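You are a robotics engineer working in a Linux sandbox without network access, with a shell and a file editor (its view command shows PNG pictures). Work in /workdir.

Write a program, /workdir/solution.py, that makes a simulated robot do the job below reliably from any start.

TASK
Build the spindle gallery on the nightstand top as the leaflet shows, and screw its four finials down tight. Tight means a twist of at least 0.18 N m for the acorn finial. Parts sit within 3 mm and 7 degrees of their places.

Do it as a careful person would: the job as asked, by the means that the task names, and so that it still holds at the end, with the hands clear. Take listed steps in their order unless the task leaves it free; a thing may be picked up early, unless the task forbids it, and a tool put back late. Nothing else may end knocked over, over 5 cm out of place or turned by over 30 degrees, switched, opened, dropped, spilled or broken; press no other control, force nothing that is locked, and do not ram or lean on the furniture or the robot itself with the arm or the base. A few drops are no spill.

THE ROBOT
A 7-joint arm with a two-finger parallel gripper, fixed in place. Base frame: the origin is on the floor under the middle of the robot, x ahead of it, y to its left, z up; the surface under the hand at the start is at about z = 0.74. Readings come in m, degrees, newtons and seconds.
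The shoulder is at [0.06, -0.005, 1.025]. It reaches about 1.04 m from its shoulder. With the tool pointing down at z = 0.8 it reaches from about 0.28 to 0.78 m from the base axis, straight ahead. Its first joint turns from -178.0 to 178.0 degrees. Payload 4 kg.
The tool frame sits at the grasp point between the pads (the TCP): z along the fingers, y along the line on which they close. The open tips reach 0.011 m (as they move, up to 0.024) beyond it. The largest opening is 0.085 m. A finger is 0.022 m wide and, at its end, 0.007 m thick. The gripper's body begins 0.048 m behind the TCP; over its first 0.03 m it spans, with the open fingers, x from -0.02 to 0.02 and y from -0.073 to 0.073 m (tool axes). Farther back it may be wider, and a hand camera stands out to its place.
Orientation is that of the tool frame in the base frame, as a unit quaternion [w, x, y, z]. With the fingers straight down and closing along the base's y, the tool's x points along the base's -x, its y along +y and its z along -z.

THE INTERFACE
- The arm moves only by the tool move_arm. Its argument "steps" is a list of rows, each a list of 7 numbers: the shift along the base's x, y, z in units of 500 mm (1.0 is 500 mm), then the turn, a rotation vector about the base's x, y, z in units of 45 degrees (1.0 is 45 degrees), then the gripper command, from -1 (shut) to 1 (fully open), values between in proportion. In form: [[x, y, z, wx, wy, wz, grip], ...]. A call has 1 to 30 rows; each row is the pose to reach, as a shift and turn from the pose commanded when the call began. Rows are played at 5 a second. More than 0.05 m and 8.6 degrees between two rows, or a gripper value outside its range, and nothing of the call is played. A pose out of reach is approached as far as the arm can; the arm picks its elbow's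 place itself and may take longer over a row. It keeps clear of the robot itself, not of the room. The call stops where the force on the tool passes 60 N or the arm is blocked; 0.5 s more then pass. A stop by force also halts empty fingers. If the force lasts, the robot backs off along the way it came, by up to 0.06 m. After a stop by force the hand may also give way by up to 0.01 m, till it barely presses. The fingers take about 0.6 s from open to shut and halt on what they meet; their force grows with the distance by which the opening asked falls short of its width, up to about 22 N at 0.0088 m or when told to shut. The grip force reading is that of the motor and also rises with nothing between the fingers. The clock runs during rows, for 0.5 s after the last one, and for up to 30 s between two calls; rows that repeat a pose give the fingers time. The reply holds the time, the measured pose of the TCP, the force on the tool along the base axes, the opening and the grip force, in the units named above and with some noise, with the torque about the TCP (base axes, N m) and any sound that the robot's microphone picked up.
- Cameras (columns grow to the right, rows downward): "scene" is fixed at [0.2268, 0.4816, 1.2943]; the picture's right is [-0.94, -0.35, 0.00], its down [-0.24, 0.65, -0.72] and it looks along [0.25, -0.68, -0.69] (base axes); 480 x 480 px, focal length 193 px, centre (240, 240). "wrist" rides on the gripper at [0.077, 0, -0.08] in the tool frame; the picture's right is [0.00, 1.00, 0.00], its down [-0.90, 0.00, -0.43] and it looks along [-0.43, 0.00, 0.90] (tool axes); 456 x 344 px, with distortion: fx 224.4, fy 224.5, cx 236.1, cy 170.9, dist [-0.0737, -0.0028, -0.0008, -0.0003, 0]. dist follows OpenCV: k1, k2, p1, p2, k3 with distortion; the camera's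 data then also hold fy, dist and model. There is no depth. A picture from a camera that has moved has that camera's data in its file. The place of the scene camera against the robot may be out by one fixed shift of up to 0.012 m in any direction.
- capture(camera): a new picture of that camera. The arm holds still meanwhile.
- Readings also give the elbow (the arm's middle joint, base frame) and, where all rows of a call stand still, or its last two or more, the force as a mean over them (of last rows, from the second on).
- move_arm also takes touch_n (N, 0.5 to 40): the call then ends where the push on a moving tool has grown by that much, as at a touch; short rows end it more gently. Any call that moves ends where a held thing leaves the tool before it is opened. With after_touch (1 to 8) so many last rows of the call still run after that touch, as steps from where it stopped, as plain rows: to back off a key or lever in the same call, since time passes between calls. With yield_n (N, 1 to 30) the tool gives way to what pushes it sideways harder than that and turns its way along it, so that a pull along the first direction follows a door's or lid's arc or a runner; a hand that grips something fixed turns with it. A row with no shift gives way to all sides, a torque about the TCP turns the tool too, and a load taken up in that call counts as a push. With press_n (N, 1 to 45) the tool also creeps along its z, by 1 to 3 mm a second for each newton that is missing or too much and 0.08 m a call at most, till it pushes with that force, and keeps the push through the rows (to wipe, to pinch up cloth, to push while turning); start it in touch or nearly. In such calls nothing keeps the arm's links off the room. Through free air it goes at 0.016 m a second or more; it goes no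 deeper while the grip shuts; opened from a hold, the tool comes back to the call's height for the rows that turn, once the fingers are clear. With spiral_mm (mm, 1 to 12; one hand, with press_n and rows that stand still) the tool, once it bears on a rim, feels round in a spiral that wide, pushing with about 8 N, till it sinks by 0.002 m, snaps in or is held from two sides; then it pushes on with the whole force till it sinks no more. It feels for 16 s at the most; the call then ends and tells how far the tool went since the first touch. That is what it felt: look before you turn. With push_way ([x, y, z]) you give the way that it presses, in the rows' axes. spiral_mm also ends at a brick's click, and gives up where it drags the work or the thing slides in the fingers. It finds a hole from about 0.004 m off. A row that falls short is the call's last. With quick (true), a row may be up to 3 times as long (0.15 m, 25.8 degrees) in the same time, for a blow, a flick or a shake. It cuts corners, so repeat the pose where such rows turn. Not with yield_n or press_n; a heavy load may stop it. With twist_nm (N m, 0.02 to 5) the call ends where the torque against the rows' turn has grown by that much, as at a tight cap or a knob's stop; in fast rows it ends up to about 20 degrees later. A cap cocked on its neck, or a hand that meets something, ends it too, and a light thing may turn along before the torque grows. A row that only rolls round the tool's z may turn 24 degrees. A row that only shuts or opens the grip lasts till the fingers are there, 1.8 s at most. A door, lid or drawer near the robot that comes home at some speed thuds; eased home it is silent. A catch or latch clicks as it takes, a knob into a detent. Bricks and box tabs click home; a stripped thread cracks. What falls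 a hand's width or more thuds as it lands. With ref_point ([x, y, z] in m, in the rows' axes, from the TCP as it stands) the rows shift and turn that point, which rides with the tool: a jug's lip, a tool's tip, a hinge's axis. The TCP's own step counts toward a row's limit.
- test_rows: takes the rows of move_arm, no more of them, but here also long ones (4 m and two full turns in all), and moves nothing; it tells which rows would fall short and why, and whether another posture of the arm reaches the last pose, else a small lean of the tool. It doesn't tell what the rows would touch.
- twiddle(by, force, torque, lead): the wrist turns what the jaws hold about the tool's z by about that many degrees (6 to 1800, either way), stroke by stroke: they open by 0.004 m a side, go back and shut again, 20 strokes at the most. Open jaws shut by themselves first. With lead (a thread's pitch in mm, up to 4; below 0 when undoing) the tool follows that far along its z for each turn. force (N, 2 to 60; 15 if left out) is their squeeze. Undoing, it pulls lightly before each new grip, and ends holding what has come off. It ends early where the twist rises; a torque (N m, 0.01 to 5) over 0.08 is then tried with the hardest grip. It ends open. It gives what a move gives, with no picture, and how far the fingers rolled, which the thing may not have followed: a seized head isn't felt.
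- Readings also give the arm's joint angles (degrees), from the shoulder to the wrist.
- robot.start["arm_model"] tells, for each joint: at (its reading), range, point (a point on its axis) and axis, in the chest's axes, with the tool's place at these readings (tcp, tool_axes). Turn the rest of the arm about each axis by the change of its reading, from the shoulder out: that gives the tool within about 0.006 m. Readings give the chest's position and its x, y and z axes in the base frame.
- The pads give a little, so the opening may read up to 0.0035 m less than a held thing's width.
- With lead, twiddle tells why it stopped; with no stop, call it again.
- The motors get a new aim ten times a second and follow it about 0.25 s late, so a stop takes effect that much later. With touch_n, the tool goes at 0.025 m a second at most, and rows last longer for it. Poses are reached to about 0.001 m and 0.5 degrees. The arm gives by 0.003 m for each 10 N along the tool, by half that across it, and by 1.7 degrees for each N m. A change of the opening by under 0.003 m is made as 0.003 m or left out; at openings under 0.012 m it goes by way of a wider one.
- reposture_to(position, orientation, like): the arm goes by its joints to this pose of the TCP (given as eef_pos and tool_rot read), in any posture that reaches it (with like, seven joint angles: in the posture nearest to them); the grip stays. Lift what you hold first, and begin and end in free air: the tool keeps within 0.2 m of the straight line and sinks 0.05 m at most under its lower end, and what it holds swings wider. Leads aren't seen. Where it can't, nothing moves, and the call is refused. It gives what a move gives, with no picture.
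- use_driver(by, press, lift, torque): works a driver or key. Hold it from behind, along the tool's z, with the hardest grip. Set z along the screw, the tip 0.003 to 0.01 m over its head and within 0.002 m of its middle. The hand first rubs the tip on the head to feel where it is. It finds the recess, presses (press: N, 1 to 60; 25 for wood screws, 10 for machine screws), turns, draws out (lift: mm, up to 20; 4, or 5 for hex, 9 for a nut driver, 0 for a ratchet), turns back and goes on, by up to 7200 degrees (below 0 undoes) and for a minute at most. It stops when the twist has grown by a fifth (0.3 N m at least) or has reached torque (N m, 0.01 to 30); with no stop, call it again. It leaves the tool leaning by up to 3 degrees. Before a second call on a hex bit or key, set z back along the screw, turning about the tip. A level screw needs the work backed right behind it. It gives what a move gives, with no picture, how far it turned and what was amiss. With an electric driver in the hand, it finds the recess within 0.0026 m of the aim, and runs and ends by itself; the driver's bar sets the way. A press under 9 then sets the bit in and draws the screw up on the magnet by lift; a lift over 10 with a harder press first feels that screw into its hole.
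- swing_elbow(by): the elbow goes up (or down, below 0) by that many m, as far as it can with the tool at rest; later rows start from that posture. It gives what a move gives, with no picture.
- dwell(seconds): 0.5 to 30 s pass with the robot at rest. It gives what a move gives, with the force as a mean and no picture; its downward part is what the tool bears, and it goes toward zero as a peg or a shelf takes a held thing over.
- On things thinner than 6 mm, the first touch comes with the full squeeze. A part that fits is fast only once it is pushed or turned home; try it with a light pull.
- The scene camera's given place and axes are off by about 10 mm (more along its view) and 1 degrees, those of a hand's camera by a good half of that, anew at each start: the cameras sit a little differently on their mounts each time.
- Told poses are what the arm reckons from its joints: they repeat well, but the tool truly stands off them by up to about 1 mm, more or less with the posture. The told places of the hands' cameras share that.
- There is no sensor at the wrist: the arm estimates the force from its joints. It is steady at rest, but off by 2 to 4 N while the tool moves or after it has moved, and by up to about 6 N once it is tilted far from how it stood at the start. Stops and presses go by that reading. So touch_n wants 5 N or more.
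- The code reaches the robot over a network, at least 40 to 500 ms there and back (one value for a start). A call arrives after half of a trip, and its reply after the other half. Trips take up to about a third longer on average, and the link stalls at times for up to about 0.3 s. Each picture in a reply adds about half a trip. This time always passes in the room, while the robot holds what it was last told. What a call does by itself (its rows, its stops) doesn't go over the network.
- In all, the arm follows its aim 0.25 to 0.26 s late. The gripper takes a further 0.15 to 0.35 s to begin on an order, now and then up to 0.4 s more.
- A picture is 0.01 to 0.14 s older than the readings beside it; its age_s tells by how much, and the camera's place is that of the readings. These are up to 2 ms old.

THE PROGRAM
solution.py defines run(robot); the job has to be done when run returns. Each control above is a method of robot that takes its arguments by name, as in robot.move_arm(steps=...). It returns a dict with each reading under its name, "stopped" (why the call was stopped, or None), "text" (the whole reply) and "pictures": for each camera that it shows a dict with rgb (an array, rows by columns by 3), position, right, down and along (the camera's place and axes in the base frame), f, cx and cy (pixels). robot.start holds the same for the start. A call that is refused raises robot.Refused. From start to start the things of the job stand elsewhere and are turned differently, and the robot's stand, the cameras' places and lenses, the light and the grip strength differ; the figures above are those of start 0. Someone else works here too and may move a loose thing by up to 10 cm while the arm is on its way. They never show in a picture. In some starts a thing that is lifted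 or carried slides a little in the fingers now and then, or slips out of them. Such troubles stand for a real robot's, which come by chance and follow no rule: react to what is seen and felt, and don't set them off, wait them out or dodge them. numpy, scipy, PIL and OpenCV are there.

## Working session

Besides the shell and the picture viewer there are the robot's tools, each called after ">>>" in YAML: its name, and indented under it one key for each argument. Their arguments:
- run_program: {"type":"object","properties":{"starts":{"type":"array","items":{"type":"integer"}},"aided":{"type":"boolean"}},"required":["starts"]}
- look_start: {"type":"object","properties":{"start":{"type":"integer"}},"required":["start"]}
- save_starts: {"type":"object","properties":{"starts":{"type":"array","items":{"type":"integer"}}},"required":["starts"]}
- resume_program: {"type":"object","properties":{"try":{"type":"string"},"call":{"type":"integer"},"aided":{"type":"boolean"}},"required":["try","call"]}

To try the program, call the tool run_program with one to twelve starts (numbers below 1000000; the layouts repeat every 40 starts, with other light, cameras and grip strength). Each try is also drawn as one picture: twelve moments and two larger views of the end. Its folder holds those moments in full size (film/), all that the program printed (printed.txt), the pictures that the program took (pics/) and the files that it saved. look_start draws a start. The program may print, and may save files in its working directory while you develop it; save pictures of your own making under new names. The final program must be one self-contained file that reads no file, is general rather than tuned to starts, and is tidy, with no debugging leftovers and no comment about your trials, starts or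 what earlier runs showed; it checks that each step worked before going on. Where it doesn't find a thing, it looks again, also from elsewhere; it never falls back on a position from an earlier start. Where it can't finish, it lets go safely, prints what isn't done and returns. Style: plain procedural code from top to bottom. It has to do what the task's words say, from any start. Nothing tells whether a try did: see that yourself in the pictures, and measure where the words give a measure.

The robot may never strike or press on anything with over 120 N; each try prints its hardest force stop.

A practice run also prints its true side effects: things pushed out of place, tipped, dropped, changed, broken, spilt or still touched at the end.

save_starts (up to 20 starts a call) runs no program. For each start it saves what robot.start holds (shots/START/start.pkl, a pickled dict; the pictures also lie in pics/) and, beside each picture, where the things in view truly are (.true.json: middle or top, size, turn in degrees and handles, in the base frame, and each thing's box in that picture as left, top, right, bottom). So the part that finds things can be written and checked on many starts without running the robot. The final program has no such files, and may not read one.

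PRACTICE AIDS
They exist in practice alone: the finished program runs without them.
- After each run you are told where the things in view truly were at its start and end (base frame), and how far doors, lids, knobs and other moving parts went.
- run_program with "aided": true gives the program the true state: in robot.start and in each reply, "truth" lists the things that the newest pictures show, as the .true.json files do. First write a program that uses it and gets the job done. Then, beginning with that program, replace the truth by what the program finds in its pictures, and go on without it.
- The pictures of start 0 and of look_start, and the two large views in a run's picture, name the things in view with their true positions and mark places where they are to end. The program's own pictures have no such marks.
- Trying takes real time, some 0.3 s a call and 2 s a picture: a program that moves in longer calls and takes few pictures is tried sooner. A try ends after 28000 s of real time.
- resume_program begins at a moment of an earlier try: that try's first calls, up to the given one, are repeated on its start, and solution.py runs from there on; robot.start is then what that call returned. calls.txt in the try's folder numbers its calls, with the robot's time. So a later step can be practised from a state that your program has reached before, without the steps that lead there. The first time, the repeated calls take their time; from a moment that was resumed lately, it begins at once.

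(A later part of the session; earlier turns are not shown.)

```bash
cd /workdir; cat src/30_vision.py
```

```text
# ---------------------------------------------------------------- pictures

def look():
    """Takes a wrist picture, and ties the tool's readings to the camera's."""
    pic = picture(S.robot.capture(camera="wrist")["pictures"]["wrist"], S.reply["opening"])
    S.offsets.append(pic.tool_pos - S.reply["eef_pos"])
    bias = np.median(S.offsets[-7:], axis=0)
    S.bias, S.aim, S.pos, S.rot = bias, S.aim + bias - S.bias, pic.tool_pos, pic.tool_rot
    return pic


def picture(raw, opening):
    u, _, vt = np.linalg.svd(np.c_[raw["right"], raw["down"], raw["along"]])
    pic = SimpleNamespace(raw=raw, rgb=raw["rgb"].astype(np.float32), axes=u @ vt, opening=opening, blind=None)
    pic.tool_rot = pic.axes @ CAMERA_AXES.T
    pic.tool_pos = raw["position"] - pic.tool_rot @ CAMERA_PLACE
    logs = np.log(cv2.GaussianBlur(pic.rgb, (0, 0), 0.8) + 6.0)
    pic.tint = logs[..., ::2] - logs[..., 1:2]
    return pic


def camera(pic):
    """The camera's true place and axes, with the error of its mount taken out."""
    return pic.raw["position"] + pic.axes @ S.mount[:3], pic.axes @ Rotation.from_rotvec(S.mount[3:]).as_matrix()


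def project(pic, points):
    place, axes = camera(pic)
    d = (np.asarray(points) - place) @ axes
    depth = np.maximum(d[..., 2], 1e-3)
    x, y = np.clip(d[..., 0] / depth, -1.5, 1.5), np.clip(d[..., 1] / depth, -1.5, 1.5)
    k1, k2, p1, p2, k3 = pic.raw["dist"]
    r = np.minimum(x * x + y * y, 2.6)
    gain = 1 + r * (k1 + r * (k2 + r * k3))
    x, y = x * gain + 2 * p1 * x * y + p2 * (r + 2 * x * x), y * gain + p1 * (r + 2 * y * y) + 2 * p2 * x * y
    return np.stack([pic.raw["cx"] + pic.raw["f"] * x, pic.raw["cy"] + pic.raw["fy"] * y], axis=-1)


def unproject(pic, pixels, z):
    """Where the rays through these pixels meet the level z."""
    lens = np.array([[pic.raw["f"], 0, pic.raw["cx"]], [0, pic.raw["fy"], pic.raw["cy"]], [0, 0, 1.0]])
    xy = cv2.undistortPoints(np.array(pixels, float).reshape(-1, 1, 2), lens, np.array(pic.raw["dist"], float))[:, 0]
    place, axes = camera(pic)
    rays = np.c_[xy, np.ones(len(xy))] @ axes.T
    return place + rays * ((z - place[2]) / np.minimum(rays[:, 2:], -1e-3))


def sample(image, pixels, outside=0.0):
    pixels = pixels.astype(np.float32)
    return cv2.remap(image, pixels[..., 0], pixels[..., 1], cv2.INTER_LINEAR,
                     borderMode=cv2.BORDER_CONSTANT, borderValue=(outside,) * 3)


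def outline(pic, points, spacing=3.0):
    """Points along the silhouette of a convex body, and their level outward normals."""
    place, _ = camera(pic)
    shadow = (points[:, :2] - place[:2]) / np.maximum(place[2] - points[:, 2:], 0.005)
    order = cv2.convexHull(shadow.astype(np.float32), returnPoints=False).ravel()
    corners, ahead = points[order], points[np.roll(order, -1)]
    sides = shadow[np.roll(order, -1)] - shadow[order]
    lengths = np.linalg.norm(sides, axis=1) + 1e-9
    ends = np.cumsum(lengths)
    marks = np.linspace(0, ends[-1], int(np.clip(ends[-1] * pic.raw["f"] / spacing, 16, 400)), endpoint=False)
    side = np.searchsorted(ends, marks, side="right")
    share = (1 - (ends[side] - marks) / lengths[side])[:, None]
    normals = np.c_[sides[:, 1], -sides[:, 0], np.zeros(len(sides))] / lengths[:, None]
    return corners[side] * (1 - share) + ahead[side] * share, normals[side]


def covered(pic, bodies):
    """The pixels that these convex bodies fill."""
    mask = np.zeros(pic.rgb.shape[:2], np.uint8)
    for points in bodies:
        cv2.fillPoly(mask, [np.round(project(pic, outline(pic, points)[0])).astype(np.int32)], 1)
    return mask.astype(np.float32)


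def blind(pic):
    """The pixels that the gripper hides."""
    if pic.blind is None:
        mask = np.zeros(pic.rgb.shape[:2], np.uint8)
        for low, high in hand_boxes(pic.opening):
            corners = np.array([(x, y, z) for x in (low[0], high[0]) for y in (low[1], high[1]) for z in (max(low[2], -0.09), high[2])])
            pixels = project(pic, pic.tool_pos + corners @ pic.tool_rot.T)
            cv2.fillConvexPoly(mask, cv2.convexHull(np.round(pixels).astype(np.int32)), 1)
        pic.blind = cv2.dilate(mask, np.ones((7, 7), np.uint8)).astype(np.float32)
    return pic.blind


def known(but=None):
    """All things whose places are known."""
    built = [carried(part, S.top.pos, S.top.rot) for part in S.built]
    return [part for part in [S.top, S.rack, S.leaflet, *S.loose, *built] if part and part is not but]


def hidden(pic, but=None):
    """The pixels filled by the gripper, by what it holds and by all things but one."""
    things = [part for part in known(but) if part.kind != "leaflet"]
    things += [carried(S.held, pic.tool_pos, pic.tool_rot)] if S.held and but is not S.held else []
    return np.maximum(blind(pic), covered(pic, [cloud(part) for part in things]))


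def tints(pic, pixels):
    """How much redder and how much bluer than the bench the picture is at these pixels."""
    tint = sample(pic.tint, pixels) - S.bench_tint
    return tint[..., 0], tint[..., 1]


def crossings(pic, points, normals, span):
    """Pixels across an outline at each of its points, half a pixel apart; and a pixel's size there."""
    pixel = 0.0005 / np.linalg.norm(project(pic, points + 0.0005 * normals) - project(pic, points), axis=1).clip(1e-3)
    steps = np.arange(-2 * span - 7, 2 * span + 8)
    return project(pic, points[:, None] + normals[:, None] * (pixel[:, None] * steps / 2)[..., None]), pixel


def window(values, first, last):
    """For each place along the crossings, the mean of the samples from first to last beside it."""
    return np.mean([values[:, 7 + i:values.shape[1] - 7 + i] for i in range(first, last + 1)], axis=0)


def wood_edges(pic, pixels, clear):
    """The sample at which wood gives way to the bench on each crossing, and whether it does."""
    red, blue = tints(pic, pixels)
    inner, outer = window(red, -6, -1), window(red, 1, 6)
    plain = (window(red, 4, 7) < 0.4 * inner + 0.01) & (window(red, 4, 7) < 0.1) & (window(blue, 4, 7) < 0.1)
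    score = np.where(plain & clear & (inner - outer > 0.08), inner - outer, 0.0) * (1 - 0.3 * np.abs(np.linspace(-1, 1, inner.shape[1])))
    best = score.argmax(axis=1)
    colours = sample(pic.rgb, pixels)[np.arange(len(best))[:, None], best[:, None] + np.arange(15)]
    wood, bench = colours[:, :3].mean(axis=1), colours[:, -3:].mean(axis=1)
    contrast = wood - bench
    share = ((colours[:, 2:-2] - bench[:, None]) * contrast[:, None]).sum(axis=2) / ((contrast ** 2).sum(axis=1)[:, None] + 1.0)
    return best + share.clip(-0.1, 1.1).sum(axis=1) - 5.5, score.max(axis=1) > 0


def face_edges(pic, pixels, clear):
    """The sample at which a bright wooden face first falls off on each crossing, and whether it does."""
    light = sample(pic.rgb, pixels)[..., 0]
    inner = window(light, -7, -4)
    fall = (window(light, -3, -1) - window(light, 1, 3)) / (inner + 6.0)
    peak = (fall >= np.roll(fall, 1, axis=1)) & (fall >= np.roll(fall, -1, axis=1)) & (fall > 0.09)
    valid = peak & clear & (window(tints(pic, pixels)[0], -7, -4) > 0.12) & (inner > 0.75 * np.median(inner[:, 0]))
    valid[:, [0, -1]] = False
    best = valid.argmax(axis=1).clip(1, None)
    before, middle, after = fall[np.arange(len(best))[:, None], best[:, None] + np.arange(-1, 2)].T
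    return best + ((after - before) / (2 * (2 * middle - before - after) + 1e-6)).clip(-1, 1), valid.any(axis=1)


def fit(part, pics, span=8):
    """Shifts and turns a thing until its outline lies on the edges in the pictures: for a board, that of its face.

    Returns the share of the visible outline that matches, and how uncertain the place is.
    """
    board = part.kind in ("top", "rack")
    masks = [hidden(pic, part) for pic in pics]
    for reach in (span, max(span // 2, 2), 2, 2):
        rows, values, weights, visible = [], [], [], 0
        for pic, mask in zip(pics, masks):
            points, normals = outline(pic, cloud(part)[1::2] if board else cloud(part))
            pixels, pixel = crossings(pic, points, normals, reach)
            clear = window(sample(mask, pixels, 1.0), -7, 7) == 0
            place, found = wood_edges(pic, pixels, clear)
            if board:
                side_shows = ((camera(pic)[0] - points) * normals).sum(axis=1) > 0.004
                rim, seen = face_edges(pic, pixels, clear)
                place, found = np.where(side_shows, rim, place), np.where(side_shows, 0.4 * seen, found)
            arm = np.cross(points - part.pos, normals)[:, 2] * (part.kind in BOXES or part.rot[2, 2] < 0.9)
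            rows.append(np.c_[normals[:, :2], arm])
            values.append((place / 2 - reach) * pixel)
            weights.append(found / pixel)
            visible += clear[:, 2 * reach].sum()
        rows, values, weights = np.vstack(rows), np.concatenate(values), np.concatenate(weights)
        if np.count_nonzero(weights) < 8:
            return 0.0, 1.0
        move = np.zeros(3)
        for slack in np.geomspace(reach, max(reach / 4, 0.5), 6):
            miss = (values - rows @ move) * weights
            trust = weights ** 2 / (1 + (miss / slack) ** 2) ** 2
            normal = rows.T @ (rows * trust[:, None]) + np.diag([1e4, 1e4, 1e2])
            move = np.linalg.solve(normal, rows.T @ (values * trust))
        part.pos = part.pos + [move[0], move[1], 0.0]
        part.rot = spun(math.degrees(move[2])) @ part.rot
    quality = np.count_nonzero((weights > 0) & (np.abs(miss) < 1.2)) / max(visible, 1)
    return min(quality, 1.0), math.sqrt(np.trace(np.linalg.inv(normal)[:2, :2]))


def dot(pic, point, radius, search=0.004, axes=np.eye(3)):
    """The middle of the dark hole near this point, in the plane through it, or None."""
    cell = radius / 8
    half = int((search + 2 * radius) / cell)
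    x, y = np.meshgrid(np.arange(-half, half + 1) * cell, np.arange(-half, half + 1) * cell)
    places = point + x[..., None] * axes[:, 0] + y[..., None] * axes[:, 1]
    pixels = project(pic, places)
    light = np.log(sample(pic.rgb, pixels, 1.0)[..., 0] + 6.0)
    inside = np.hypot(*np.mgrid[-16:17, -16:17])
    disc, ring = (inside <= 7).astype(np.float32), ((inside >= 10) & (inside <= 12.5)).astype(np.float32)
    response = cv2.filter2D(light, -1, ring / ring.sum() - disc / disc.sum())
    response[np.hypot(x, y) > search] = 0
    row, col = np.unravel_index(response.argmax(), response.shape)
    if response[row, col] < 0.2:
        return None
    centre = places[row, col]
    spokes = np.array([unit(a) for a in range(0, 360, 15)]) @ axes.T
    steps = np.linspace(0.3, 1.6, 27) * radius
    for _ in range(3):
        pixels = project(pic, centre + spokes[:, None] * steps[:, None])
        if not (pixels > 1).all() or not (pixels < np.array(pic.rgb.shape[1::-1]) - 2).all():
            return None
        red = sample(pic.rgb, pixels)[..., 0]
        face, dark = red[:, -4:].mean(axis=1, keepdims=True), red[:, :8].mean(axis=1, keepdims=True)
        good = (face > 1.25 * dark + 2)[:, 0] & (face > 0.7 * np.median(face))[:, 0]
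        if good.sum() < 17:
            return None
        rim = steps[0] + ((face - red) / np.maximum(face - dark, 1)).clip(0, 1).sum(axis=1) * (steps[1] - steps[0])
        design = np.c_[spokes @ axes[:, :2], np.ones(len(spokes))]
        trust = good * 1.0
        for _ in range(3):
            shift = np.linalg.lstsq(design * trust[:, None], rim * trust, rcond=None)[0]
            trust = good / (1 + ((rim - design @ shift) / (0.08 * radius)) ** 2)
        centre = centre + axes[:, :2] @ shift[:2]
    return centre if abs(shift[2] / radius - 1) < 0.3 and trust.mean() > 0.5 else None


def dark_spots(pic, z):
    """All small dark spots on a bright ground, as places at the level z."""
    red = cv2.GaussianBlur(pic.rgb[..., 0], (0, 0), 0.7)
    ground = cv2.morphologyEx(red, cv2.MORPH_CLOSE, cv2.getStructuringElement(cv2.MORPH_ELLIPSE, (17, 17)))
    count, _, stats, centres = cv2.connectedComponentsWithStats(((red < 0.82 * ground) & (ground > 60)).astype(np.uint8))
    keep = [i for i in range(1, count) if 3 <= stats[i, 4] <= 220 and max(stats[i, 2:4]) < 2 * min(stats[i, 2:4]) + 2]
    return unproject(pic, centres[keep], z) if keep else np.zeros((0, 3))


def spot_top(pic):
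    """The nightstand top, from the pattern of its empty holes, or None."""
    spots = dark_spots(pic, S.bench + TOP_FACE)
    gaps = flat(spots[:, None] - spots)
    best, most = None, 7.0
    for i, j in zip(*np.nonzero(np.abs(gaps - 0.18) < 0.016)):
        scale = gaps[i, j] / 0.18
        top = thing("top", (spots[i] + spots[j]) / 2, heading(spots[j] - spots[i]))
        top.pos = at(top, (0.0, -0.072 * scale))
        misses = flat(at(top, np.array(HOLES) * scale)[:, None] - spots).min(axis=1)
        score = (1 - (misses / 0.012).clip(0, 1) ** 2).sum()
        if score > most:
            best, most = top, score
    return best


def sight_holes(pic, top):
    """Pairs of hole number and pixel for the top's holes in a picture, given its rough place."""
    expected = at(top, HOLES, TOP_FACE)
    spots = dark_spots(pic, expected[0, 2])
    shifts = (spots[:, None] - expected).reshape(-1, 3)
    shifts = shifts[flat(shifts) < 0.03]
    if not len(shifts):
        return []
    votes = (flat(shifts[:, None] - shifts) < 0.007).sum(axis=1)
    shift = np.median(shifts[flat(shifts - shifts[votes.argmax()]) < 0.007], axis=0)
    found = [(i, dot(pic, place + shift, 0.004, 0.008)) for i, place in enumerate(expected)]
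    return [(i, project(pic, place)) for i, place in found if place is not None] if votes.max() >= 4 else []


def adjust_mount(sightings, top):
    """Solves for the camera mount's error, the top's place and the bench's height. Returns the error in pixels.

    The arm's own error shifts a picture as a whole, more so in a leaning posture, so such a shift counts for little.
    """
    def misses(x):
        S.mount, top.pos, top.rot = x[:6], x[6:9], spun(math.degrees(x[9]))
        holes = at(top, HOLES, TOP_FACE)
        errors = [x[:3] * 30, x[3:6] * 20, [(x[8] - 0.74) * 1000]]
        for pic, seen in sightings:
            miss = project(pic, holes[[i for i, _ in seen]]) - [pixel for _, pixel in seen]
            errors.append((miss - (0.7 if pic.tool_rot[2, 2] < -0.99 else 0.9) * miss.mean(axis=0)).ravel())
        return np.concatenate(errors)

    start = np.r_[S.mount, top.pos, math.radians(yaw_of(top))]
    errors = misses(least_squares(misses, start, loss="soft_l1", f_scale=0.4, x_scale=0.01).x)
    S.bench = top.pos[2]
    return np.median(np.abs(errors))


def learn_bench_tint(pics, top):
    ring = [(x, y) for x in np.linspace(-0.18, 0.18, 25) for y in np.linspace(-0.12, 0.12, 17) if abs(x) > 0.17 or abs(y) > 0.11]
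    found = []
    for pic in pics:
        pixels = project(pic, at(top, ring))[None]
        found.append(sample(pic.tint, pixels)[sample(blind(pic), pixels, 1.0) == 0])
    found = np.concatenate(found)
    S.bench_tint = np.median(found[found[:, 0] < np.percentile(found[:, 0], 70)], axis=0)
```

```bash
cd /workdir; cat src/35_map.py
```

```text
# ---------------------------------------------------------------- the map of the bench

CELL = 0.0025


def grid():
    """Cells of the bench round the top: rows follow y and columns follow x."""
    steps = np.arange(-300, 301) * CELL
    x, y = np.meshgrid(S.map_middle[0] + steps, S.map_middle[1] + steps)
    return np.dstack([x, y, np.full_like(x, S.bench)])


def cells_of(points):
    return (np.asarray(points)[..., :2] - S.map_middle[:2]) / CELL + 300


def footprint(part, margin=0.0):
    mask = np.zeros((601, 601), np.uint8)
    cv2.fillConvexPoly(mask, cv2.convexHull(np.round(cells_of(cloud(part)) * 16).astype(np.int32)), 1, shift=4)
    return cv2.distanceTransform(1 - mask, cv2.DIST_L2, 3) * CELL <= margin


def carve(pics, height):
    """For each cell at a height: whether all views show wood there, whether they show the bench, or paper."""
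    places = grid() + height * UP
    views, wood, bench, paper = np.zeros((4, 601, 601))
    for pic in pics:
        pixels = project(pic, places)
        seen = sample(blind(pic), pixels, 1.0) == 0
        red, blue = tints(pic, pixels)
        views += seen
        wood += seen & (red - 0.7 * np.maximum(blue, 0) > 0.13)
        bench += seen & (np.abs(red) < 0.08) & (blue < 0.06)
        paper += seen & (blue > 0.11) & (red > 0.04)
    enough = views >= 2
    return enough & (wood > 0.85 * views), enough & (bench > 0.7 * views), enough & (paper > 0.85 * views)


def best_match(values, bands, allowed, yaws):
    """The score, place and yaw at which a pattern best fits a map. Each band is a weight and its half length and y limits."""
    half = int(max(band[1] for band in bands) / CELL * 1.5) + 2
    y, x = np.mgrid[-half:half + 1, -half:half + 1] * CELL
    best = (-1.0, S.map_middle, 0.0)
    for yaw in yaws:
        along, across = x * unit(yaw)[0] + y * unit(yaw)[1], y * unit(yaw)[0] - x * unit(yaw)[1]
        kernel, taken = np.zeros(x.shape, np.float32), np.zeros(x.shape, bool)
        for weight, length, low, high in bands:
            band = (np.abs(along) <= length) & (across >= low) & (across <= high) & ~taken
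            kernel, taken = kernel + np.float32(weight / band.sum()) * band, taken | band
        score = np.where(allowed, cv2.filter2D(values.astype(np.float32), -1, kernel), -1)
        row, col = np.unravel_index(score.argmax(), score.shape)
        if score[row, col] > best[0]:
            best = (score[row, col], S.map_middle[:2] + (np.array([col, row]) - 300) * CELL, yaw)
    return best


def find_box(kind, wood, allowed, yaws):
    length, width, _ = BOXES[kind]
    bands = [(1.0, length / 2, -width / 2, width / 2), (-0.6, length / 2 + 0.01, -width / 2 - 0.01, width / 2 + 0.01)]
    score, xy, yaw = best_match(wood, bands, allowed, yaws)
    return thing(kind, xy, yaw) if score > 0.55 else None


def find_leaflet(paper, bench):
    length, depth, _ = BOXES["leaflet"]
    bands = [(0.5, length / 2, 0.0, 0.025), (-0.5, length / 2 + 0.02, -0.015, 0.015)]
    allowed = (flat(grid() - S.top.pos) < 0.55) & S.surface
    score, xy, yaw = best_match(paper * 1.0 - bench, bands, allowed, azimuth(S.top.pos) - 90 + np.arange(-70, 71, 2))
    log("leaflet", score)
    return thing("leaflet", xy + depth / 2 * unit(yaw + 90)[:2], yaw) if score > 0.5 else None


def bench_surface(bench):
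    """The cells of the bench: the hull of the plain patches that reach up to the top."""
    plain = cv2.morphologyEx(bench.astype(np.uint8), cv2.MORPH_OPEN, np.ones((5, 5), np.uint8))
    _, labels = cv2.connectedComponents(plain | footprint(S.top, 0.02))
    joined = np.argwhere((labels == labels[tuple(cells_of(S.top.pos).astype(int)[::-1])]) & (plain > 0))
    return cv2.fillConvexPoly(np.zeros_like(plain), cv2.convexHull(joined[:, ::-1].astype(np.int32)), 1) > 0


def missing(kind):
    return COUNTS[kind] - sum(part.kind == kind for part in S.loose + S.built)


def take_stock(pics):
    """Finds the top, the rack, the leaflet and the loose parts in the pictures of a survey."""
    wood, (_, bench, paper) = carve(pics, 0.008)[0], carve(pics, 0.0)
    S.loose = [part for part in S.loose if part.hole]
    if fit(S.top, pics, 4)[0] < 0.6:
        top = find_box("top", wood, flat(grid() - S.top.pos) < 0.16, yaw_of(S.top) + np.arange(-60, 61, 2))
        if top is None:
            raise Trouble("the nightstand top is not to be seen")
        S.top = top
        fit(S.top, pics, 4)
    S.surface = bench_surface(bench)
    S.leaflet = find_leaflet(paper, bench) or S.leaflet
    for part in known():
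        wood &= S.surface & ~footprint(part, 0.004)
    if S.rack is None:
        S.rack = find_box("rack", wood, S.surface, range(0, 90, 3))
        if S.rack:
            fit(S.rack, pics, 4)
            S.loose += [racked(hole) for hole in RACK_HOLES]
            wood &= ~footprint(S.rack, 0.004)
    for kind in ("long rail", "short rail"):
        for _ in range(missing(kind)):
            rail = find_box(kind, wood, S.surface, range(0, 180, 2))
            if rail and fit(rail, pics, 4)[0] > 0.4:
                log(kind, fit(rail, pics, 2))
                S.loose.append(rail)
                wood &= ~footprint(rail, 0.004)
    find_turned(pics, wood)


def racked(hole):
    part = thing("spindle", at(S.rack, hole), 0.0, TOP_FACE - TENON)
    part.hole = hole
    return part


def find_turned(pics, wood):
    """Tries each kind of turned part on each small patch of wood, and keeps the best matches."""
    spread = np.hypot(*np.mgrid[-10:11, -10:11])
    disc, ring = spread <= 4, (spread > 7) & (spread <= 10)
    fill = cv2.filter2D(wood.astype(np.float32), -1, (disc / disc.sum() - ring / ring.sum()).astype(np.float32))
    fill = cv2.GaussianBlur(fill, (0, 0), 1.5) * (radius(grid()) < 1.02)
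    tall = cv2.blur(carve(pics, 0.043)[0].astype(np.float32), (5, 5))
    matches = []
    for _ in range(24):
        row, col = np.unravel_index(fill.argmax(), fill.shape)
        if fill[row, col] < 0.25:
            break
        cv2.circle(fill, (int(col), int(row)), 8, 0, -1)
        xy = S.map_middle[:2] + (np.array([col, row]) - 300) * CELL
        for part, share in ((thing("post", xy), tall[row, col]), (thing("finial", xy), 1 - tall[row, col])):
            matches.append((fit(part, pics, 4)[0] * (0.6 + 0.4 * share), part))
    for quality, part in sorted(matches, key=lambda match: -match[0]):
        if quality > 0.35 and missing(part.kind) and all(flat(part.pos - other.pos) > 0.018 for other in S.loose):
            log("found", part.kind, part.pos[:2] * 1000, quality)
            S.loose.append(part)
```

```bash
cd /workdir; cat src/38_plan.py src/40_steps.py
```

```text
# ---------------------------------------------------------------- choosing grips

def lies(part):
    return part.rot[2, 2] < 0.7


def grips(part, steepest):
    """The ways to hold a part, best first: the part in the tool frame, and the roll with which the hand takes it."""
    rail = part.kind in BOXES
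    alongs = {"long rail": (0.05, 0.065, 0.08, 0.1), "short rail": (0.0, 0.015, 0.03, 0.045)}.get(part.kind, (0.0,))
    pitches = (55, 60, 65, -35, 70, -30, 90) if lies(part) else (0, 8, -8, 15, -15, 25, -25, 35, 45, 55)
    for pitch in (pitch for pitch in pitches if abs(pitch) <= steepest):
        up, floor = (-np.sign(pitch) * unit(0), -WIDTHS[part.kind] / 2) if lies(part) else (UP, 0.0)
        for roll in (0, 6, -6, 12, -12) if rail else (0,):
            for along in alongs:
                for yaw in (0, 180) if rail else (0,):
                    rot = orientation(yaw, pitch)
                    p = along * unit(yaw) + GRIP_HEIGHTS[part.kind] * UP - 0.01 * rot[:, 2]
                    tips = (p + 0.024 * rot[:, 2]) @ up - 0.011 * abs(rot[:, 0] @ up) - 0.026 * abs(math.sin(math.radians(roll)))
                    origin = SimpleNamespace(kind=part.kind, pos=np.zeros(3), rot=np.eye(3))
                    yield relative(origin, p + max(floor + 0.0025 - tips, 0.0) * up, rot), roll


def tool_for(held, goal, spin=0.0, roll=0.0):
    """The tool's pose that brings what it holds onto a goal, spun about the goal's z."""
    rot = goal.rot @ spun(spin) @ held.rot.T
    p = goal.pos - rot @ held.pos
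    rolled = Rotation.from_rotvec(roll * goal.rot[:, 0], degrees=True).as_matrix() @ rot
    return p + 0.01 * (rot[:, 2] - rolled[:, 2]), rolled


def best_way(held, goal, rise, points, roll=0.0, facing=None):
    """How the hand best comes down to a goal from so high above, with its camera toward facing if it can; or None."""
    spins = {"long rail": (0, 180), "short rail": (0,)}.get(held.kind, (0, 180) if lies(goal) else range(0, 360, 10))
    points = points[flat(points - goal.pos) < 0.3]
    ways = []
    for spin in spins:
        p, rot = tool_for(held, goal, spin, roll)
        if reachable(p, rot) and reachable(p + rise * UP, rot) and lowest(p, rot) > S.bench + 0.01:
            turn = polar(p, rot)[3] if facing is None else wrap(heading(rot[:, 0]) - facing)
            near = points[flat(points - p) < 0.14 + 0.3 * flat(rot[:, 2])]
            for slack in (0.007, 0.0045, 0.0025):
                width = WIDTHS[held.kind] + 2 * slack
                free = min(room(p + up * UP, rot, width, near) for up in ((0.0, 0.02) if rot[2, 2] > -0.99 else (0.0,)))
                worth = min(free, slack + 0.001) - 0.003 * (turn / 180) ** 2
                ways.append(SimpleNamespace(worth=worth, free=free, spin=spin, roll=roll, width=width))
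                if free > slack:
                    break
    return max(ways, key=lambda way: way.worth, default=None)


def obstacles(but=None):
    return np.vstack([skin(part) for part in known(but)])


def choose_grip(part, goal, steepest):
    """A grip that suits both where a part is and its goal, with the way to take it; or None."""
    points = obstacles(part)
    best, most = None, 0.0005
    for held, roll in grips(part, steepest):
        take = best_way(held, part, 0.04, points, roll)
        put = take and take.free > most and best_way(held, goal, ENTRIES[part.kind] + 0.012, points)
        if put and min(take.free, put.free) > most:
            best, most = (held, take), min(take.free, put.free) + 0.001
            if most > 0.0045:
                break
    return best


def free_places(part):
    """Clear places on the bench within easy reach, the nearest first."""
    clear = S.surface.copy()
    for other in known(part):
        clear &= ~footprint(other, 0.03 if other.kind == "leaflet" else 0.0)
    space = cv2.distanceTransform(np.pad(clear[1:-1, 1:-1], 1).astype(np.uint8), cv2.DIST_L2, 3) * CELL
    cells = grid()[::8, ::8][space[::8, ::8] > 0.055]
    cells = cells[(radius(cells) > 0.33) & (radius(cells) < 0.64)]
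    for xy in cells[np.argsort(flat(cells - part.pos))]:
        for turn in (0, 30, -30, 60, -60, 90) if part.kind in BOXES else (0,):
            place = thing(part.kind, xy, yaw_of(part) + turn)
            cols, rows = np.clip(cells_of(skin(place)).astype(int), 0, 600).T
            if space[rows, cols].min() > 0.04:
                yield place


# ---------------------------------------------------------------- finding everything

def find_top():
    """Finds the nightstand top, and measures the camera's mount on its holes."""
    for turn in (20, 55, -15, 90, -50, 38, 3, 73, -85, 125, 20, 55):
        S.mount = np.zeros(6)
        travel(*pose_of([0.5, turn, S.bench + 0.33, 0, 30, 0]))
        wide = look()
        top, sightings = spot_top(wide), []
        for yaw, pitch in ((0, 25), (-75, 0), (-150, 0), (0, 0), (75, 0), (150, 0), (40, 15)) if top else ():
            p, rot = view_pose(at(top, (0, 0), TOP_FACE), 0.26 if pitch else 0.24, azimuth(top.pos) + yaw, pitch, 10)
            if reachable(p, rot):
                travel(p, rot, max(p[2], S.bench + 0.185))
                pic = look()
                seen = sight_holes(pic, top)
                if seen:
                    sightings.append((pic, seen))
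                    adjust_mount(sightings, top)
        if len(sightings) >= 4:
            seen = sight_holes(wide, top)
            error = adjust_mount(sightings + [(wide, seen)] * bool(seen), top)
        if len(sightings) >= 4 and error < 0.3:
            log("mount", S.mount * 1000, error, S.bench)
            learn_bench_tint([pic for pic, _ in sightings], top)
            S.top, S.home, S.map_middle = top, top.pos, top.pos
            return
    raise Trouble("the nightstand top was not found")


def survey():
    """Looks the bench over; where parts are missing, again from other places."""
    S.width = S.width if S.held else FULL_OPEN
    for shift, outer, inner in ((0, 0.52, 0.36), (12, 0.58, 0.41), (-12, 0.46, 0.32)):
        middle = azimuth(S.top.pos) + shift
        keys = [[outer, middle + turn, S.bench + 0.33, 0, 32, 0] for turn in range(50, -76, -25)]
        keys += [[inner, middle + turn, S.bench + 0.31, 0, 12, 0] for turn in range(-70, 36, 35)]
        pics = []
        for key in keys:
            travel(*pose_of(key), key[2])
            pics.append(look())
        take_stock(pics)
        log("survey", {kind: missing(kind) for kind in COUNTS})
        if S.leaflet and not any(missing(kind) for kind in COUNTS):
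            return


def sight(part, pics, span=10, most=0.001):
    """Corrects a thing's place from pictures if it shows well there. Returns whether it did."""
    pos, rot, pic = part.pos, part.rot, pics[-1]
    quality, doubt = fit(part, pics, span)
    if part.kind in ("top", "rack") and quality > 0.6:
        holes = at(part, HOLES if part is S.top else RACK_HOLES, TOP_FACE)
        holes = holes[(sample(hidden(pic, part), project(pic, holes[None]), 1.0)[0] == 0) & (flat(holes - pic.tool_pos) < 0.11)]
        shifts = [found - hole for hole in holes for found in [dot(pic, hole, 0.004)] if found is not None]
        if shifts:
            part.pos, doubt = part.pos + np.median(shifts, axis=0), 0.0
    log("sight", part.kind, quality, doubt * 1000, (part.pos - pos)[:2] * 1000, wrap(yaw_of(part) - heading(rot[:, 0])))
    if quality < 0.6 or doubt > most:
        part.pos, part.rot = pos, rot
        return False
    return True


def notch_side(rail):
    """Whether a short rail's notch is at its own +x end (1) or at the other (-1), seen from beside it."""
    evidence = 0.0
    for distance, pitch, above in ((0.23, -12, -4.5), (0.2, 40, 25.5), (0.28, -6, -4.5), (0.26, 30, 28), (0.26, -22, -4.5)):
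        for yaw in (yaw_of(rail) + 90, yaw_of(rail) - 90):
            p, rot = view_pose(rail.pos, distance, yaw, pitch, above)
            if abs(evidence) < 0.12 and reachable(p, rot) and room(p, rot, FULL_OPEN, obstacles()) > 0.02:
                S.width = FULL_OPEN
                travel(p, rot)
                pic = look()
                if not sight(rail, [pic], 6, 0.002):
                    continue
                side = 0.011 * np.sign((camera(pic)[0] - rail.pos) @ rail.rot[:, 1])
                spots = [[at(rail, (end * x, side), z) for x in (0.067, 0.072, 0.077) for z in (0.002, 0.004)] for end in (1, -1)]
                pixels = project(pic, np.array(spots))
                red = tints(pic, pixels)[0].mean(axis=1)
                log("notch", distance, pitch, red, sample(hidden(pic, rail), pixels, 1.0).max())
                if not sample(hidden(pic, rail), pixels, 1.0).any():
                    evidence += red[1] - red[0]
    if abs(evidence) < 0.05:
        raise Trouble("a short rail's notch is not to be seen")
    return np.sign(evidence)


# ---------------------------------------------------------------- handling

def hover(p, rot, low, high):
    """The highest pose within reach between these heights over p."""
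    return next((p + up * UP for up in np.arange(high, low, -0.005) if reachable(p + up * UP, rot)), p + low * UP), rot


def sink(z, step=0.001, **options):
    """Moves straight up or down to a height. Returns whether it got there."""
    return glide(np.r_[S.aim[:2], z], step=step, **options)


def take(part, held, way):
    """Looks at a part from just above, grips it and lifts it."""
    S.width = way.width
    travel(*hover(*tool_for(held, part, way.spin, way.roll), 0.04, 0.075))
    if not sight(S.rack if part.hole else part, [look()]):
        raise Trouble(f"a {part.kind} is not where it was")
    for other in S.loose:
        other.pos = racked(other.hole).pos if other.hole else other.pos
    p, rot = tool_for(held, part, way.spin, way.roll)
    settle(p + 0.035 * UP, rot)
    if not glide(p, rot, 0.004, touch_n=7):
        log("blocked", (S.pos - p) * 1000, S.reply["stopped"], S.reply["wrist_force"], vars(way))
        sink(S.aim[2] + 0.04, 0.01)
        raise Trouble(f"something is in the way at a {part.kind}")
    settle(p, rot)
    set_opening(0.0)
    S.loose = [other for other in S.loose if other is not part]
    log("gripped", part.kind, way.free, way.spin, way.roll, way.width, S.reply["opening"], (S.pos - p) * 1000, S.reply["clock"])
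    if abs(S.reply["opening"] - WIDTHS[part.kind] + 0.0005) > 0.003:
        let_go(way.width)
        raise Trouble(f"the grip missed a {part.kind}")
    S.held = held
    held.pos = held.pos + (p - S.pos) @ S.rot * [1, 0, 1]
    check_held(look())
    sink(S.aim[2] + 0.012, 0.004)
    glide(*hover(p, rot, 0.04, 0.075))


def check_held(pic):
    """Corrects where the held part sits in the fingers, from its hole."""
    part = carried(S.held, pic.tool_pos, pic.tool_rot)
    if part.kind in ("post", "long rail", "short rail"):
        toward = np.sign(S.held.rot[0, 0])
        hole = {"post": at(part, (0, 0), 0.05), "long rail": at(part, (toward * 0.135, 0), 0.008),
                "short rail": at(part, (toward * 0.072, 0), 0.016)}[part.kind]
        found = dot(pic, hole, 0.0033, 0.004, part.rot)
        log("in hand", None if found is None else (found - hole) @ pic.tool_rot * 1000, S.held.pos * 1000)
        if found is not None:
            S.held.pos = S.held.pos + (found - hole) @ pic.tool_rot * [1, part.kind == "post", 1]


def let_go(width):
    S.held = None
    set_opening(width)
    glide(*hover(S.aim, S.aim_rot, 0.02, 0.05), step=0.008)


def put_down(place):
    """Sets the held part down on the bench."""
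    way = best_way(S.held, place, 0.02, obstacles())
    p, rot = tool_for(S.held, place, way.spin)
    travel(p + 0.02 * UP, rot)
    sink(p[2] - 0.004, touch_n=5)
    let_go(way.width)
    place.rot = place.rot @ spun(way.spin)
    S.loose.append(place)


def set_aside(part, goal):
    """Moves a part to a clear place on the bench from which it can be taken to its goal."""
    S.loose = [other for other in S.loose if other is not part]
    for _, place in zip(range(30), free_places(part)):
        grip = choose_grip(place, goal, STEEPEST[part.kind]) and choose_grip(part, place, 70)
        if grip:
            take(part, *grip)
            return put_down(place)
    raise Trouble(f"a {part.kind} cannot be gripped")


def goal_of(step):
    kind, xy, yaw, height = step
    return thing(kind, at(S.top, xy), yaw_of(S.top) + yaw, height)


def fetch(step):
    """Picks up a part for a step."""
    kind = step[0]
    for _ in range(3):
        parts = sorted((part for part in S.loose if part.kind == kind), key=lambda part: radius(part.pos))
        if not parts:
            raise Trouble(f"no {kind} is to be found")
        for part in parts:
            if kind == "short rail" and notch_side(part) < 0:
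                part.rot = spun(180) @ part.rot
            grip = choose_grip(part, goal_of(step), STEEPEST[kind])
            if grip:
                return take(part, *grip)
        set_aside(parts[0], goal_of(step))
    raise Trouble(f"no grip suits a {kind}")


# ---------------------------------------------------------------- building

PROBES = [(0.0, 0.0)] + [tuple(size * unit(a)[:2]) for size, count in ((0.0012, 6), (0.0023, 10)) for a in np.arange(count) * 360 / count]


def line_up(step):
    """Brings the held part over the top and measures the top from there. Returns the way down to the part's place."""
    kind, xy, entry = step[0], step[1], ENTRIES[step[0]]
    outward = yaw_of(S.top) + heading(np.sign(xy)) if xy in RODS else None
    way = best_way(S.held, goal_of(step), entry + 0.012, obstacles(), facing=outward)
    if way is None:
        raise Trouble(f"a {kind}'s place is out of reach")
    over, rot = hover(*tool_for(S.held, goal_of(step), way.spin), entry + 0.012, entry + 0.03)
    eye = (over + rot @ CAMERA_PLACE - S.top.pos) @ S.top.rot
    inset = {"long rail": (0.003, 0.04), "short rail": (0.04, 0.003)}.get(kind, (0.002, 0.002))
    corner = at(S.top, np.sign(eye[:2]) * (np.array(BOXES["top"][:2]) / 2 - inset))
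    views = [over, np.r_[(corner - rot @ CAMERA_PLACE)[:2], max(over[2], S.bench + 0.15)]]
    pics = []
    for view in views if kind == "spindle" else views[::-1]:
        if view is over or reachable(view, rot) and room(view, rot, S.reply["opening"], obstacles(), S.held) > 0.01:
            travel(view, rot)
            pics.append(look())
            if sight(S.top, pics, most=0.0006):
                check_held(pics[-1])
                glide(np.r_[over[:2], S.aim[2]], rot)
                return way
    raise Trouble("the nightstand top is not where it was")


def feel_in(kind, p, rot):
    """Feels for the rod or the hole round p until the held part goes on.

    The part may have slid down in the fingers, so where the way in is short, a touch well beside it tells the rim's height.
    """
    rim, drop = p[2] + ENTRIES[kind], 0.003 if kind == "finial" else 0.004
    for probe in [(0.0, 0.0), (0.0, 0.0065)] * (ENTRIES[kind] < 0.02) + PROBES:
        settle(np.r_[p[:2] + rot[:2, :2] @ probe, S.aim[2]], rot)
        sink(rim - (0.0095 if ENTRIES[kind] < 0.02 else 0.006), touch_n=6)
        log("probe", np.array(probe) * 1000, (S.pos - p - ENTRIES[kind] * UP) * 1000, S.reply["stopped"], S.reply["wrist_force"])
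        if S.pos[2] < rim - drop:
            return
        rim = max(rim, S.pos[2])
        sink(max(rim + 0.003, S.pos[2] + 0.009), 0.005)
    raise Trouble(f"a {kind} does not go on")


def press_home(kind, p):
    """Slides the held part down its rods to the seat at p; where a rail catches, works it on with small shifts."""
    sink(p[2] + 0.008, 0.003, touch_n=8)
    middle = S.aim
    for shift in PROBES[:7:2] if kind in BOXES else PROBES[:1]:
        glide(np.r_[middle[:2] + 0.6 * np.array(shift), S.aim[2]])
        sink(p[2] - 0.007, touch_n=14 if kind in BOXES else 7)
        log("seated", (S.pos - p) * 1000, S.reply["stopped"], S.reply["wrist_force"])
        if S.pos[2] < p[2] + 0.0018:
            return
        sink(S.aim[2] + 0.002)


def too_high(step):
    """Presses on the part of a step with the fingertips. Returns how far it stands above its seat; below zero if it is not there."""
    goal = goal_of(step)
    S.width = 0.012 if goal.kind == "post" else 0.0
    excesses = []
    for x in {"long rail": (-0.1, 0.1), "short rail": (-0.04, 0.04)}.get(goal.kind, (0.0,)):
        point = at(goal, (x, 0.0), cloud(goal)[:, 2].max() - goal.pos[2])
        for pitch in range(0, 41, 5):
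            rot = orientation(azimuth(point), pitch)
            p = point - rot @ [-0.008 * (pitch > 0), 0.0, finger_reach(S.width) - 0.0012]
            if reachable(p + 0.04 * UP, rot):
                break
        travel(p + 0.04 * UP, rot, p[2] + 0.04)
        sink(p[2] + 0.008, 0.004, touch_n=8) and sink(p[2] - 0.008, touch_n=10 if goal.kind in BOXES else 6)
        excesses.append(S.pos[2] - p[2])
        log("height", excesses[-1] * 1000, S.reply["stopped"], S.reply["wrist_force"])
        sink(S.aim[2] + 0.02, 0.01)
    return max(excesses, key=abs)


def screw_down(seat):
    """Turns the finial on its rod until the twist has twice in a row risen to tight."""
    S.held, risen = None, False
    for _ in range(7):
        note(S.robot.twiddle(by=900, force=15, torque=0.25, lead=1.0))
        S.aim, S.aim_rot, S.width = S.pos, S.rot, S.reply["opening"]
        log("twiddle", (S.pos - seat) * 1000, S.reply["stopped"], S.reply["joint angles"][6], S.reply["fingers rolled"], S.reply["strokes"])
        before, risen = risen, "torque" in (S.reply["stopped"] or "")
        if before and risen and S.reply["fingers rolled"] < 120:
            return
        if S.reply["stopped"]:
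            settle(seat, S.aim_rot)
    raise Trouble("a finial does not come tight")


def draw_near():
    """Pulls the top closer by a rod's tip until the upright hand reaches all four."""
    for _ in range(6):
        tips = at(S.top, RODS, ROD_TIP)
        limit = math.sqrt(S.reach ** 2 - (tips[0, 2] + 0.045 + S.hand - S.shoulder[2]) ** 2)
        if radius(tips).max() < limit:
            return
        points = obstacles(S.top)
        others = np.vstack([cloud(part) if part.kind in PROFILES else skin(part) for part in [S.rack, S.leaflet, *S.loose]])
        others = others[flat(others - S.top.pos) < 0.26] * [1, 1, 0]
        outline_box = np.array([((-0.155, -0.092, -1.0), (0.155, 0.092, 1.0))])
        least = min(gap((others - S.top.pos) @ S.top.rot, outline_box), 0.006) - 0.0005
        pulls = []
        for tip in tips[radius(tips) < limit]:
            arm = (tip - S.top.pos) * [1, 1, 0]
            for pull in (size * unit(way) for size in (0.008, 0.016, 0.024, 0.032) for way in range(0, 360, 15)):
                turn = np.cross(arm, pull)[2] / (0.096 ** 2 + arm @ arm)
                moved = thing("top", S.top.pos + pull - turn * np.cross(UP, arm), yaw_of(S.top) + math.degrees(turn))
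                if flat(moved.pos - S.home) < 0.04 and gap((others - moved.pos) @ moved.rot, outline_box) > least:
                    excess = max(radius(at(moved, RODS)).max(), limit - 0.005)
                    pulls.append((excess + 0.15 * flat(moved.pos - S.home) + 0.02 * abs(turn), tip, pull, moved))
        if not pulls:
            break
        _, tip, pull, moved = min(pulls, key=lambda choice: choice[0])
        log("pull", radius(tips), limit, pull * 1000)
        yaw = min((heading(pull) + 90, heading(pull) - 90), key=lambda a: abs(wrap(a - azimuth(tip))))
        p, rot = tip + 0.018 * UP, orientation(yaw)
        S.width = 0.022
        travel(*hover(p, rot, 0.02, 0.05))
        if glide(p, rot, 0.003, touch_n=6):
            set_opening(0.0)
            glide(p + pull, rot, 0.002, touch_n=25)
            log("pulled", (S.pos - p) * 1000, S.reply["stopped"], S.reply["wrist_force"], S.reply["opening"])
            S.top.pos, S.top.rot = moved.pos, moved.rot
        let_go(0.022)
        survey()
    raise Trouble("the far rods stay out of reach")


def build(step):
    kind, xy, yaw, height = step
    if kind == "finial":
        draw_near()
    fetch(step)
    way = line_up(step)
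    p, rot = tool_for(S.held, goal_of(step), way.spin)
    feel_in(kind, p, rot)
    if kind == "finial":
        screw_down(np.r_[S.aim[:2], p[2]])
        way.width = S.width
    elif kind != "spindle":
        press_home(kind, p)
    let_go(way.width)
    S.built.append(thing(kind, xy, yaw, height - S.bench))
    if abs(too_high(step)) > 0.0025:
        log("TROUBLE height")


def run(robot):
    wake(robot)
    try:
        find_top()
        survey()
        for step in STEPS[len(S.built):]:
            log("STEP", step, S.reply["clock"])
            for attempt in range(3):
                try:
                    build(step)
                    break
                except Trouble as trouble:
                    log("TROUBLE", trouble)
                    if S.held or attempt == 2:
                        raise
                    survey()
    except Trouble as trouble:
        print("Stopped:", trouble)
    travel(*pose_of([0.4, azimuth(S.pos), S.bench + 0.33, 0, 0, 0]))
```

```bash
cd /workdir; cat dev/wrap.py dev/build.py dev/off.py dev/t18.py dev/drop.py dev/s.sh; ls dev; ls; ls runs 2>/dev/null | tail -50
```

```text
import pickle, time, traceback
np.set_printoptions(precision=2, suppress=True, linewidth=220)
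_LINES, _PICS, _N = [], [], [0]
def _fmt(a):
    if isinstance(a, (float, np.floating)): return '%.3g' % a if abs(a) < 100 else '%.1f' % a
    if isinstance(a, (list, tuple)): return '(' + ' '.join(_fmt(b) for b in a) + ')'
    return str(a).split('; the commanded')[0].replace('the force on the tool changed by as much as was asked','TOUCH')
def log(*a):
    _LINES.append('[c%d p%d] ' % (_N[0], len(_PICS) - 1) + ' '.join(_fmt(b) for b in a))
class _Robot:
    def __init__(self, robot): self.r = robot; self.start = robot.start; self.Refused = robot.Refused
    def __getattr__(self, name):
        def call(**k):
            r = getattr(self.r, name)(**k); _N[0] += 1
            if name == 'capture':
                raw = dict(r['pictures'][k['camera']]); ok, raw['png'] = cv2.imencode('.png', raw.pop('rgb'))
                import copy
                _PICS.append(dict(raw=raw, truth=r.get('truth'), opening=S.reply['opening'], call=_N[0], state=copy.deepcopy({n: v for n, v in vars(S).items() if n not in ('robot', 'reply', 'surface')}), surface=getattr(S, 'surface', None)))
            elif r.get('stopped') and 'touch_n' not in k and name != 'twiddle': log('STOP', r['stopped'])
            extra = [l for l in r.get('text', '').split('\n') if 'sound' in l or 'hear' in l or 'thud' in l or 'crack' in l or 'click' in l]
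            if extra: log('SOUND', extra)
            return r
        return call
def resume_state(run, index):
    global find_top, survey
    first = survey
    def find_top():
        global survey
        e = pickle.load(open('/workdir/runs/%s/pics.pkl' % run, 'rb'))[index]
        keep = {n: getattr(S, n) for n in ('pos', 'rot', 'aim', 'aim_rot')}
        vars(S).update(e['state']); vars(S).update(keep); S.surface = e['surface']; S.bias = np.zeros(3)
        if 'after_resume' in globals(): after_resume()
        look()
        def survey():
            global survey
            survey = first
_run = run
def run(robot):
    t0 = time.process_time()
    try:
        _run(_Robot(robot))
    except Exception:
        log(traceback.format_exc()); print(traceback.format_exc()[-600:])
    log('END', S.reply['clock'], 'cpu', time.process_time() - t0)
    open('log.txt', 'w').write('\n'.join(_LINES) + '\n')
    pickle.dump(_PICS, open('pics.pkl', 'wb'))
    print(len(S.built), 'built;', sum('TROUBLE' in l for l in _LINES), 'troubles;', _LINES[-1])
import sys,glob,re
src=''.join(open(f).read() for f in sorted(glob.glob('/workdir/src/[1-4]*.py')))
if len(sys.argv)>1 and sys.argv[1]=='final':
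    src=''.join(l for l in src.splitlines(True) if not re.match(r'\s*log\(',l))
else:
    src+=open('/workdir/dev/wrap.py').read()
    for f in sys.argv[1:]: src+=open(f).read()
compile(src,'solution.py','exec')
open('/workdir/solution.py','w').write(src); print(len(src.splitlines()),'lines')
import pickle,glob,sys,time
for f in sorted(glob.glob('/workdir/src/[1-4]*.py')): exec(compile(open(f).read(),f,'exec'))
np.set_printoptions(precision=2,suppress=True,linewidth=220)
def load(run,s):
    L=pickle.load(open(f'/workdir/runs/{run}_start{s}/log.pkl','rb'))
    P=[]
    for l in L:
        if 'dist' in l[1]:
            p=picture(l[1],l[2]['opening']); p.name=l[0]; p.truth=l[3]; P.append(p)
    T={(t['name'],tuple(t['centre'])):t for l in L for t in l[3] or []}
    S.top=S.rack=S.leaflet=S.held=None; S.loose,S.built=[],[]; S.upper,S.fore,S.hand,S.reach=0.4208,0.3145,0.3095,0.7273; S.mount=np.zeros(6); S.bench=0.74; S.shoulder=np.array([0.06,0,1.025])
    return P,list(T.values())
def calib(P):
    top=next(t for t in (spot_top(p) for p in P if p.name=='outer') if t is not None)
    sg=[]
    for p in P:
        if p.name=='cal':
            seen=sight_holes(p,top)
            if seen: sg.append((p,seen)); e=adjust_mount(sg,top)
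    learn_bench_tint([p for p,_ in sg],top)
    return top,sg,e
def log(*a): pass
_C={}
def pics_of(run):
    if run not in _C: _C[run]=pickle.load(open(glob.glob(f'/workdir/runs/{run}/pics.pkl')[0],'rb'))
    return _C[run]
def get(run,i,state=None):
    import copy
    L=pics_of(run); e=L[i]; raw=dict(e['raw']); raw['rgb']=cv2.imdecode(raw['png'],1)
    vars(S).update(copy.deepcopy(L[i if state is None else state]['state'])); p=picture(raw,e['opening']); p.truth=e['truth']; return p
def draw(p,things=(),sc=2,gam=0.8,label=''):
    im=cv2.resize((255*(p.rgb[...,::-1]/255)**gam).astype('u1'),None,fx=sc,fy=sc,interpolation=cv2.INTER_CUBIC)
    for t in things:
        for u in project(p,outline(p,cloud(t))[0]): cv2.circle(im,tuple(int(round(v)) for v in np.clip((u+0.5)*sc-0.5,-9,9999)),1,(255,0,255),-1)
    cv2.putText(im,label,(3,14),0,0.5,(0,0,255),1)
    return im
def sheet(ims,nc,out='/workdir/dev/o.png'):
    H=max(i.shape[0] for i in ims);W=max(i.shape[1] for i in ims)
    ims=[cv2.copyMakeBorder(i,0,H-i.shape[0],0,W-i.shape[1],0) for i in ims]
    while len(ims)%nc: ims.append(ims[0]*0)
    cv2.imwrite(out,np.vstack([np.hstack(ims[i:i+nc]) for i in range(0,len(ims),nc)]))
exec(open('/workdir/dev/off.py').read())
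def pin(point,radius,height):
    return point+np.array([radius*unit(a)+z*UP for z in (0,height) for a in range(0,360,30)])
def strange(pic):
    red, blue = np.moveaxis(pic.tint - S.bench_tint, 2, 0)
    found = np.clip((red - 0.7 * np.maximum(blue, 0) - 0.08) / 0.1, 0, 1)
    colour = np.dstack([0.3 * np.log(cv2.GaussianBlur(pic.rgb[..., 1], (0, 0), 0.8) + 6.0), pic.tint])
    fixed = [pin(hole, 0.0045, 0.0) for hole in [*at(S.top, HOLES, TOP_FACE), *at(S.rack, RACK_HOLES, TOP_FACE)]]
    fixed += [pin(foot, 0.004, ROD_TIP - TOP_FACE) for foot in at(S.top, RODS, TOP_FACE)]
    fixed += [cloud(part) for part in known() if part.kind in COUNTS]
    unsure = np.maximum(blind(pic), cv2.dilate(covered(pic, fixed), np.ones((3, 3)))) > 0
    for board in (S.top, S.rack):
        face = cv2.erode(covered(pic, [cloud(board)[1::2]]), np.ones((5, 5))) > 0
        unsure |= ~face & (cv2.dilate(covered(pic, [cloud(board)]), np.ones((5, 5))) > 0)
        bare = face & ~unsure
        if bare.any():
            ground = np.median(colour[bare], axis=0)
            blur = 0.012 * pic.raw["f"] / np.linalg.norm(camera(pic)[0] - board.pos)
            for limit in LIM:
                weight = (bare * (0.002 + np.exp(-(np.linalg.norm(colour - ground, axis=2) / limit) ** 4))).astype(np.float32)
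                ground = cv2.GaussianBlur(colour * weight[..., None], (0, 0), blur) / (cv2.GaussianBlur(weight, (0, 0), blur)[..., None] + 1e-9)
            found[face] = np.clip((np.linalg.norm(colour - ground, axis=2)[face] - 0.025) / 0.05, 0, 1)
    return np.where(unsure, np.float32(np.nan), found)
LIM=(0.12,0.07,0.05)
if __name__=='__main__':
    ims=[]
    for a in sys.argv[1:]:
        run,idx=a.split(':')
        for i in idx.split(','):
            p=get(run,int(i)); S.loose=[q for q in S.loose if q.hole]; t=time.time(); f=strange(p); print(time.time()-t)
            im=cv2.applyColorMap((np.nan_to_num(f)*255).astype('u1'),cv2.COLORMAP_JET); im[np.isnan(f)]=90; ims.append(im)
    sheet(ims,3)

def run(robot):
    import random
    robot=_Robot(robot); wake(robot); find_top(); survey()
    rng=random.Random(int(S.top.pos[0]*1e5))
    for step in (STEPS[0],STEPS[1],STEPS[4],STEPS[5]):
        build(step)
    truth=[]
    for step in (STEPS[2],STEPS[6],STEPS[9],STEPS[12],STEPS[13+rng.randrange(3)],STEPS[16],STEPS[19]):
        try:
            kind=step[0]; part=min((p for p in S.loose if p.kind==kind),key=lambda p:radius(p.pos))
            take(part,*choose_grip(part,goal_of(step),45))
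            way=best_way(S.held,goal_of(step),0.03,obstacles())
            poses=route(*hover(*tool_for(S.held,goal_of(step),way.spin),ENTRIES[kind]+0.012,ENTRIES[kind]+0.03),S.bench+0.185,1.0)[:30]
            k=rng.randrange(0,len(poses)); poses=poses[:k+4]
            rows=[[*((p-S.aim)/0.5),*(Rotation.from_matrix(rot@S.aim_rot.T).as_rotvec(degrees=True)/45),-1 if i<k else -0.2] for i,(p,rot) in enumerate(poses)]
            S.held=None; S.width=0.034
            note(S.robot.move_arm(steps=np.array(rows).tolist())); S.aim,S.aim_rot=S.pos,S.rot
            log('DROP',kind,k,len(poses),poses[k][0]*1000,S.pos*1000)
        except Exception as e: log('fail',repr(e))
    S.width=FULL_OPEN
    keys=[[0.52,azimuth(S.top.pos)+t,S.bench+0.33,0,32,0] for t in range(50,-76,-25)]+[[0.36,azimuth(S.top.pos)+t,S.bench+0.31,0,12,0] for t in range(-70,36,35)]
    log('SURVEY')
    for key in keys:
        travel(*pose_of(key),key[2]); look()
    log('CLOSE')
    for c in (at(S.top,(0.07,0)),at(S.top,(-0.07,0)),S.rack.pos):
        for yaw in (-90,0,90):
            p,rot=view_pose(c,0.25,azimuth(c)+yaw,10,10)
            if reachable(p,rot): travel(p,rot); look()
    open('log.txt', 'w').write('\n'.join(_LINES) + '\n')
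    pickle.dump(_PICS, open('pics.pkl', 'wb'))
#!/bin/bash
# s.sh run pattern : grep in all logs of a run
for d in /workdir/runs/$1_start*; do echo "== ${d##*_}"; grep -E "$2" $d/log.txt | sed -E 's/stopped in row [0-9]+: //; s/the twist at the wrist rose to the torque asked for/TWIST/' | cut -c1-${3:-150}; done
ba.py
base.py
build.py
cal.pkl
col.py
collect.py
drop.py
geo.py
lay.py
logm.py
m_scene_0.png
m_scene_10.png
m_wrist_0.png
m_wrist_10.png
mk.py
mont.py
motion0.py
o.png
o2.png
off.py
or0.png
or1.png
ortho.py
pc.py
s.sh
src_v1
src_v2
stats.py
t1.py
t10.py
t11.py
t12.py
t13.py
t14.py
t15.py
t16.py
t17.py
t18.py
t2.py
t3.py
t4.py
t5.py
t6.py
t7.py
t8.py
t9.py
v.py
wrap.py
x1.py
x2.py
z.py
dev
pics
runs
shots
solution.py
src
start0
013_start0
014_start1
014_start10
014_start25
014_start5
015_start1
015_start10
015_start11
015_start12
015_start25
015_start3
015_start5
015_start6
016_start6
017_start10
017_start12
017_start25
017_start5
018_start0
019_start10
019_start12
019_start25
019_start5
020_start10
020_start12
020_start2
020_start25
020_start4
020_start5
020_start7
020_start8
021_start13
021_start14
021_start15
021_start16
021_start17
021_start9
022_start14
023_start14
023_start26
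023_start9
024_start14
024_start22
024_start3
024_start6
024_start9
025_start9
026_start9
027_start9
028_start9
```

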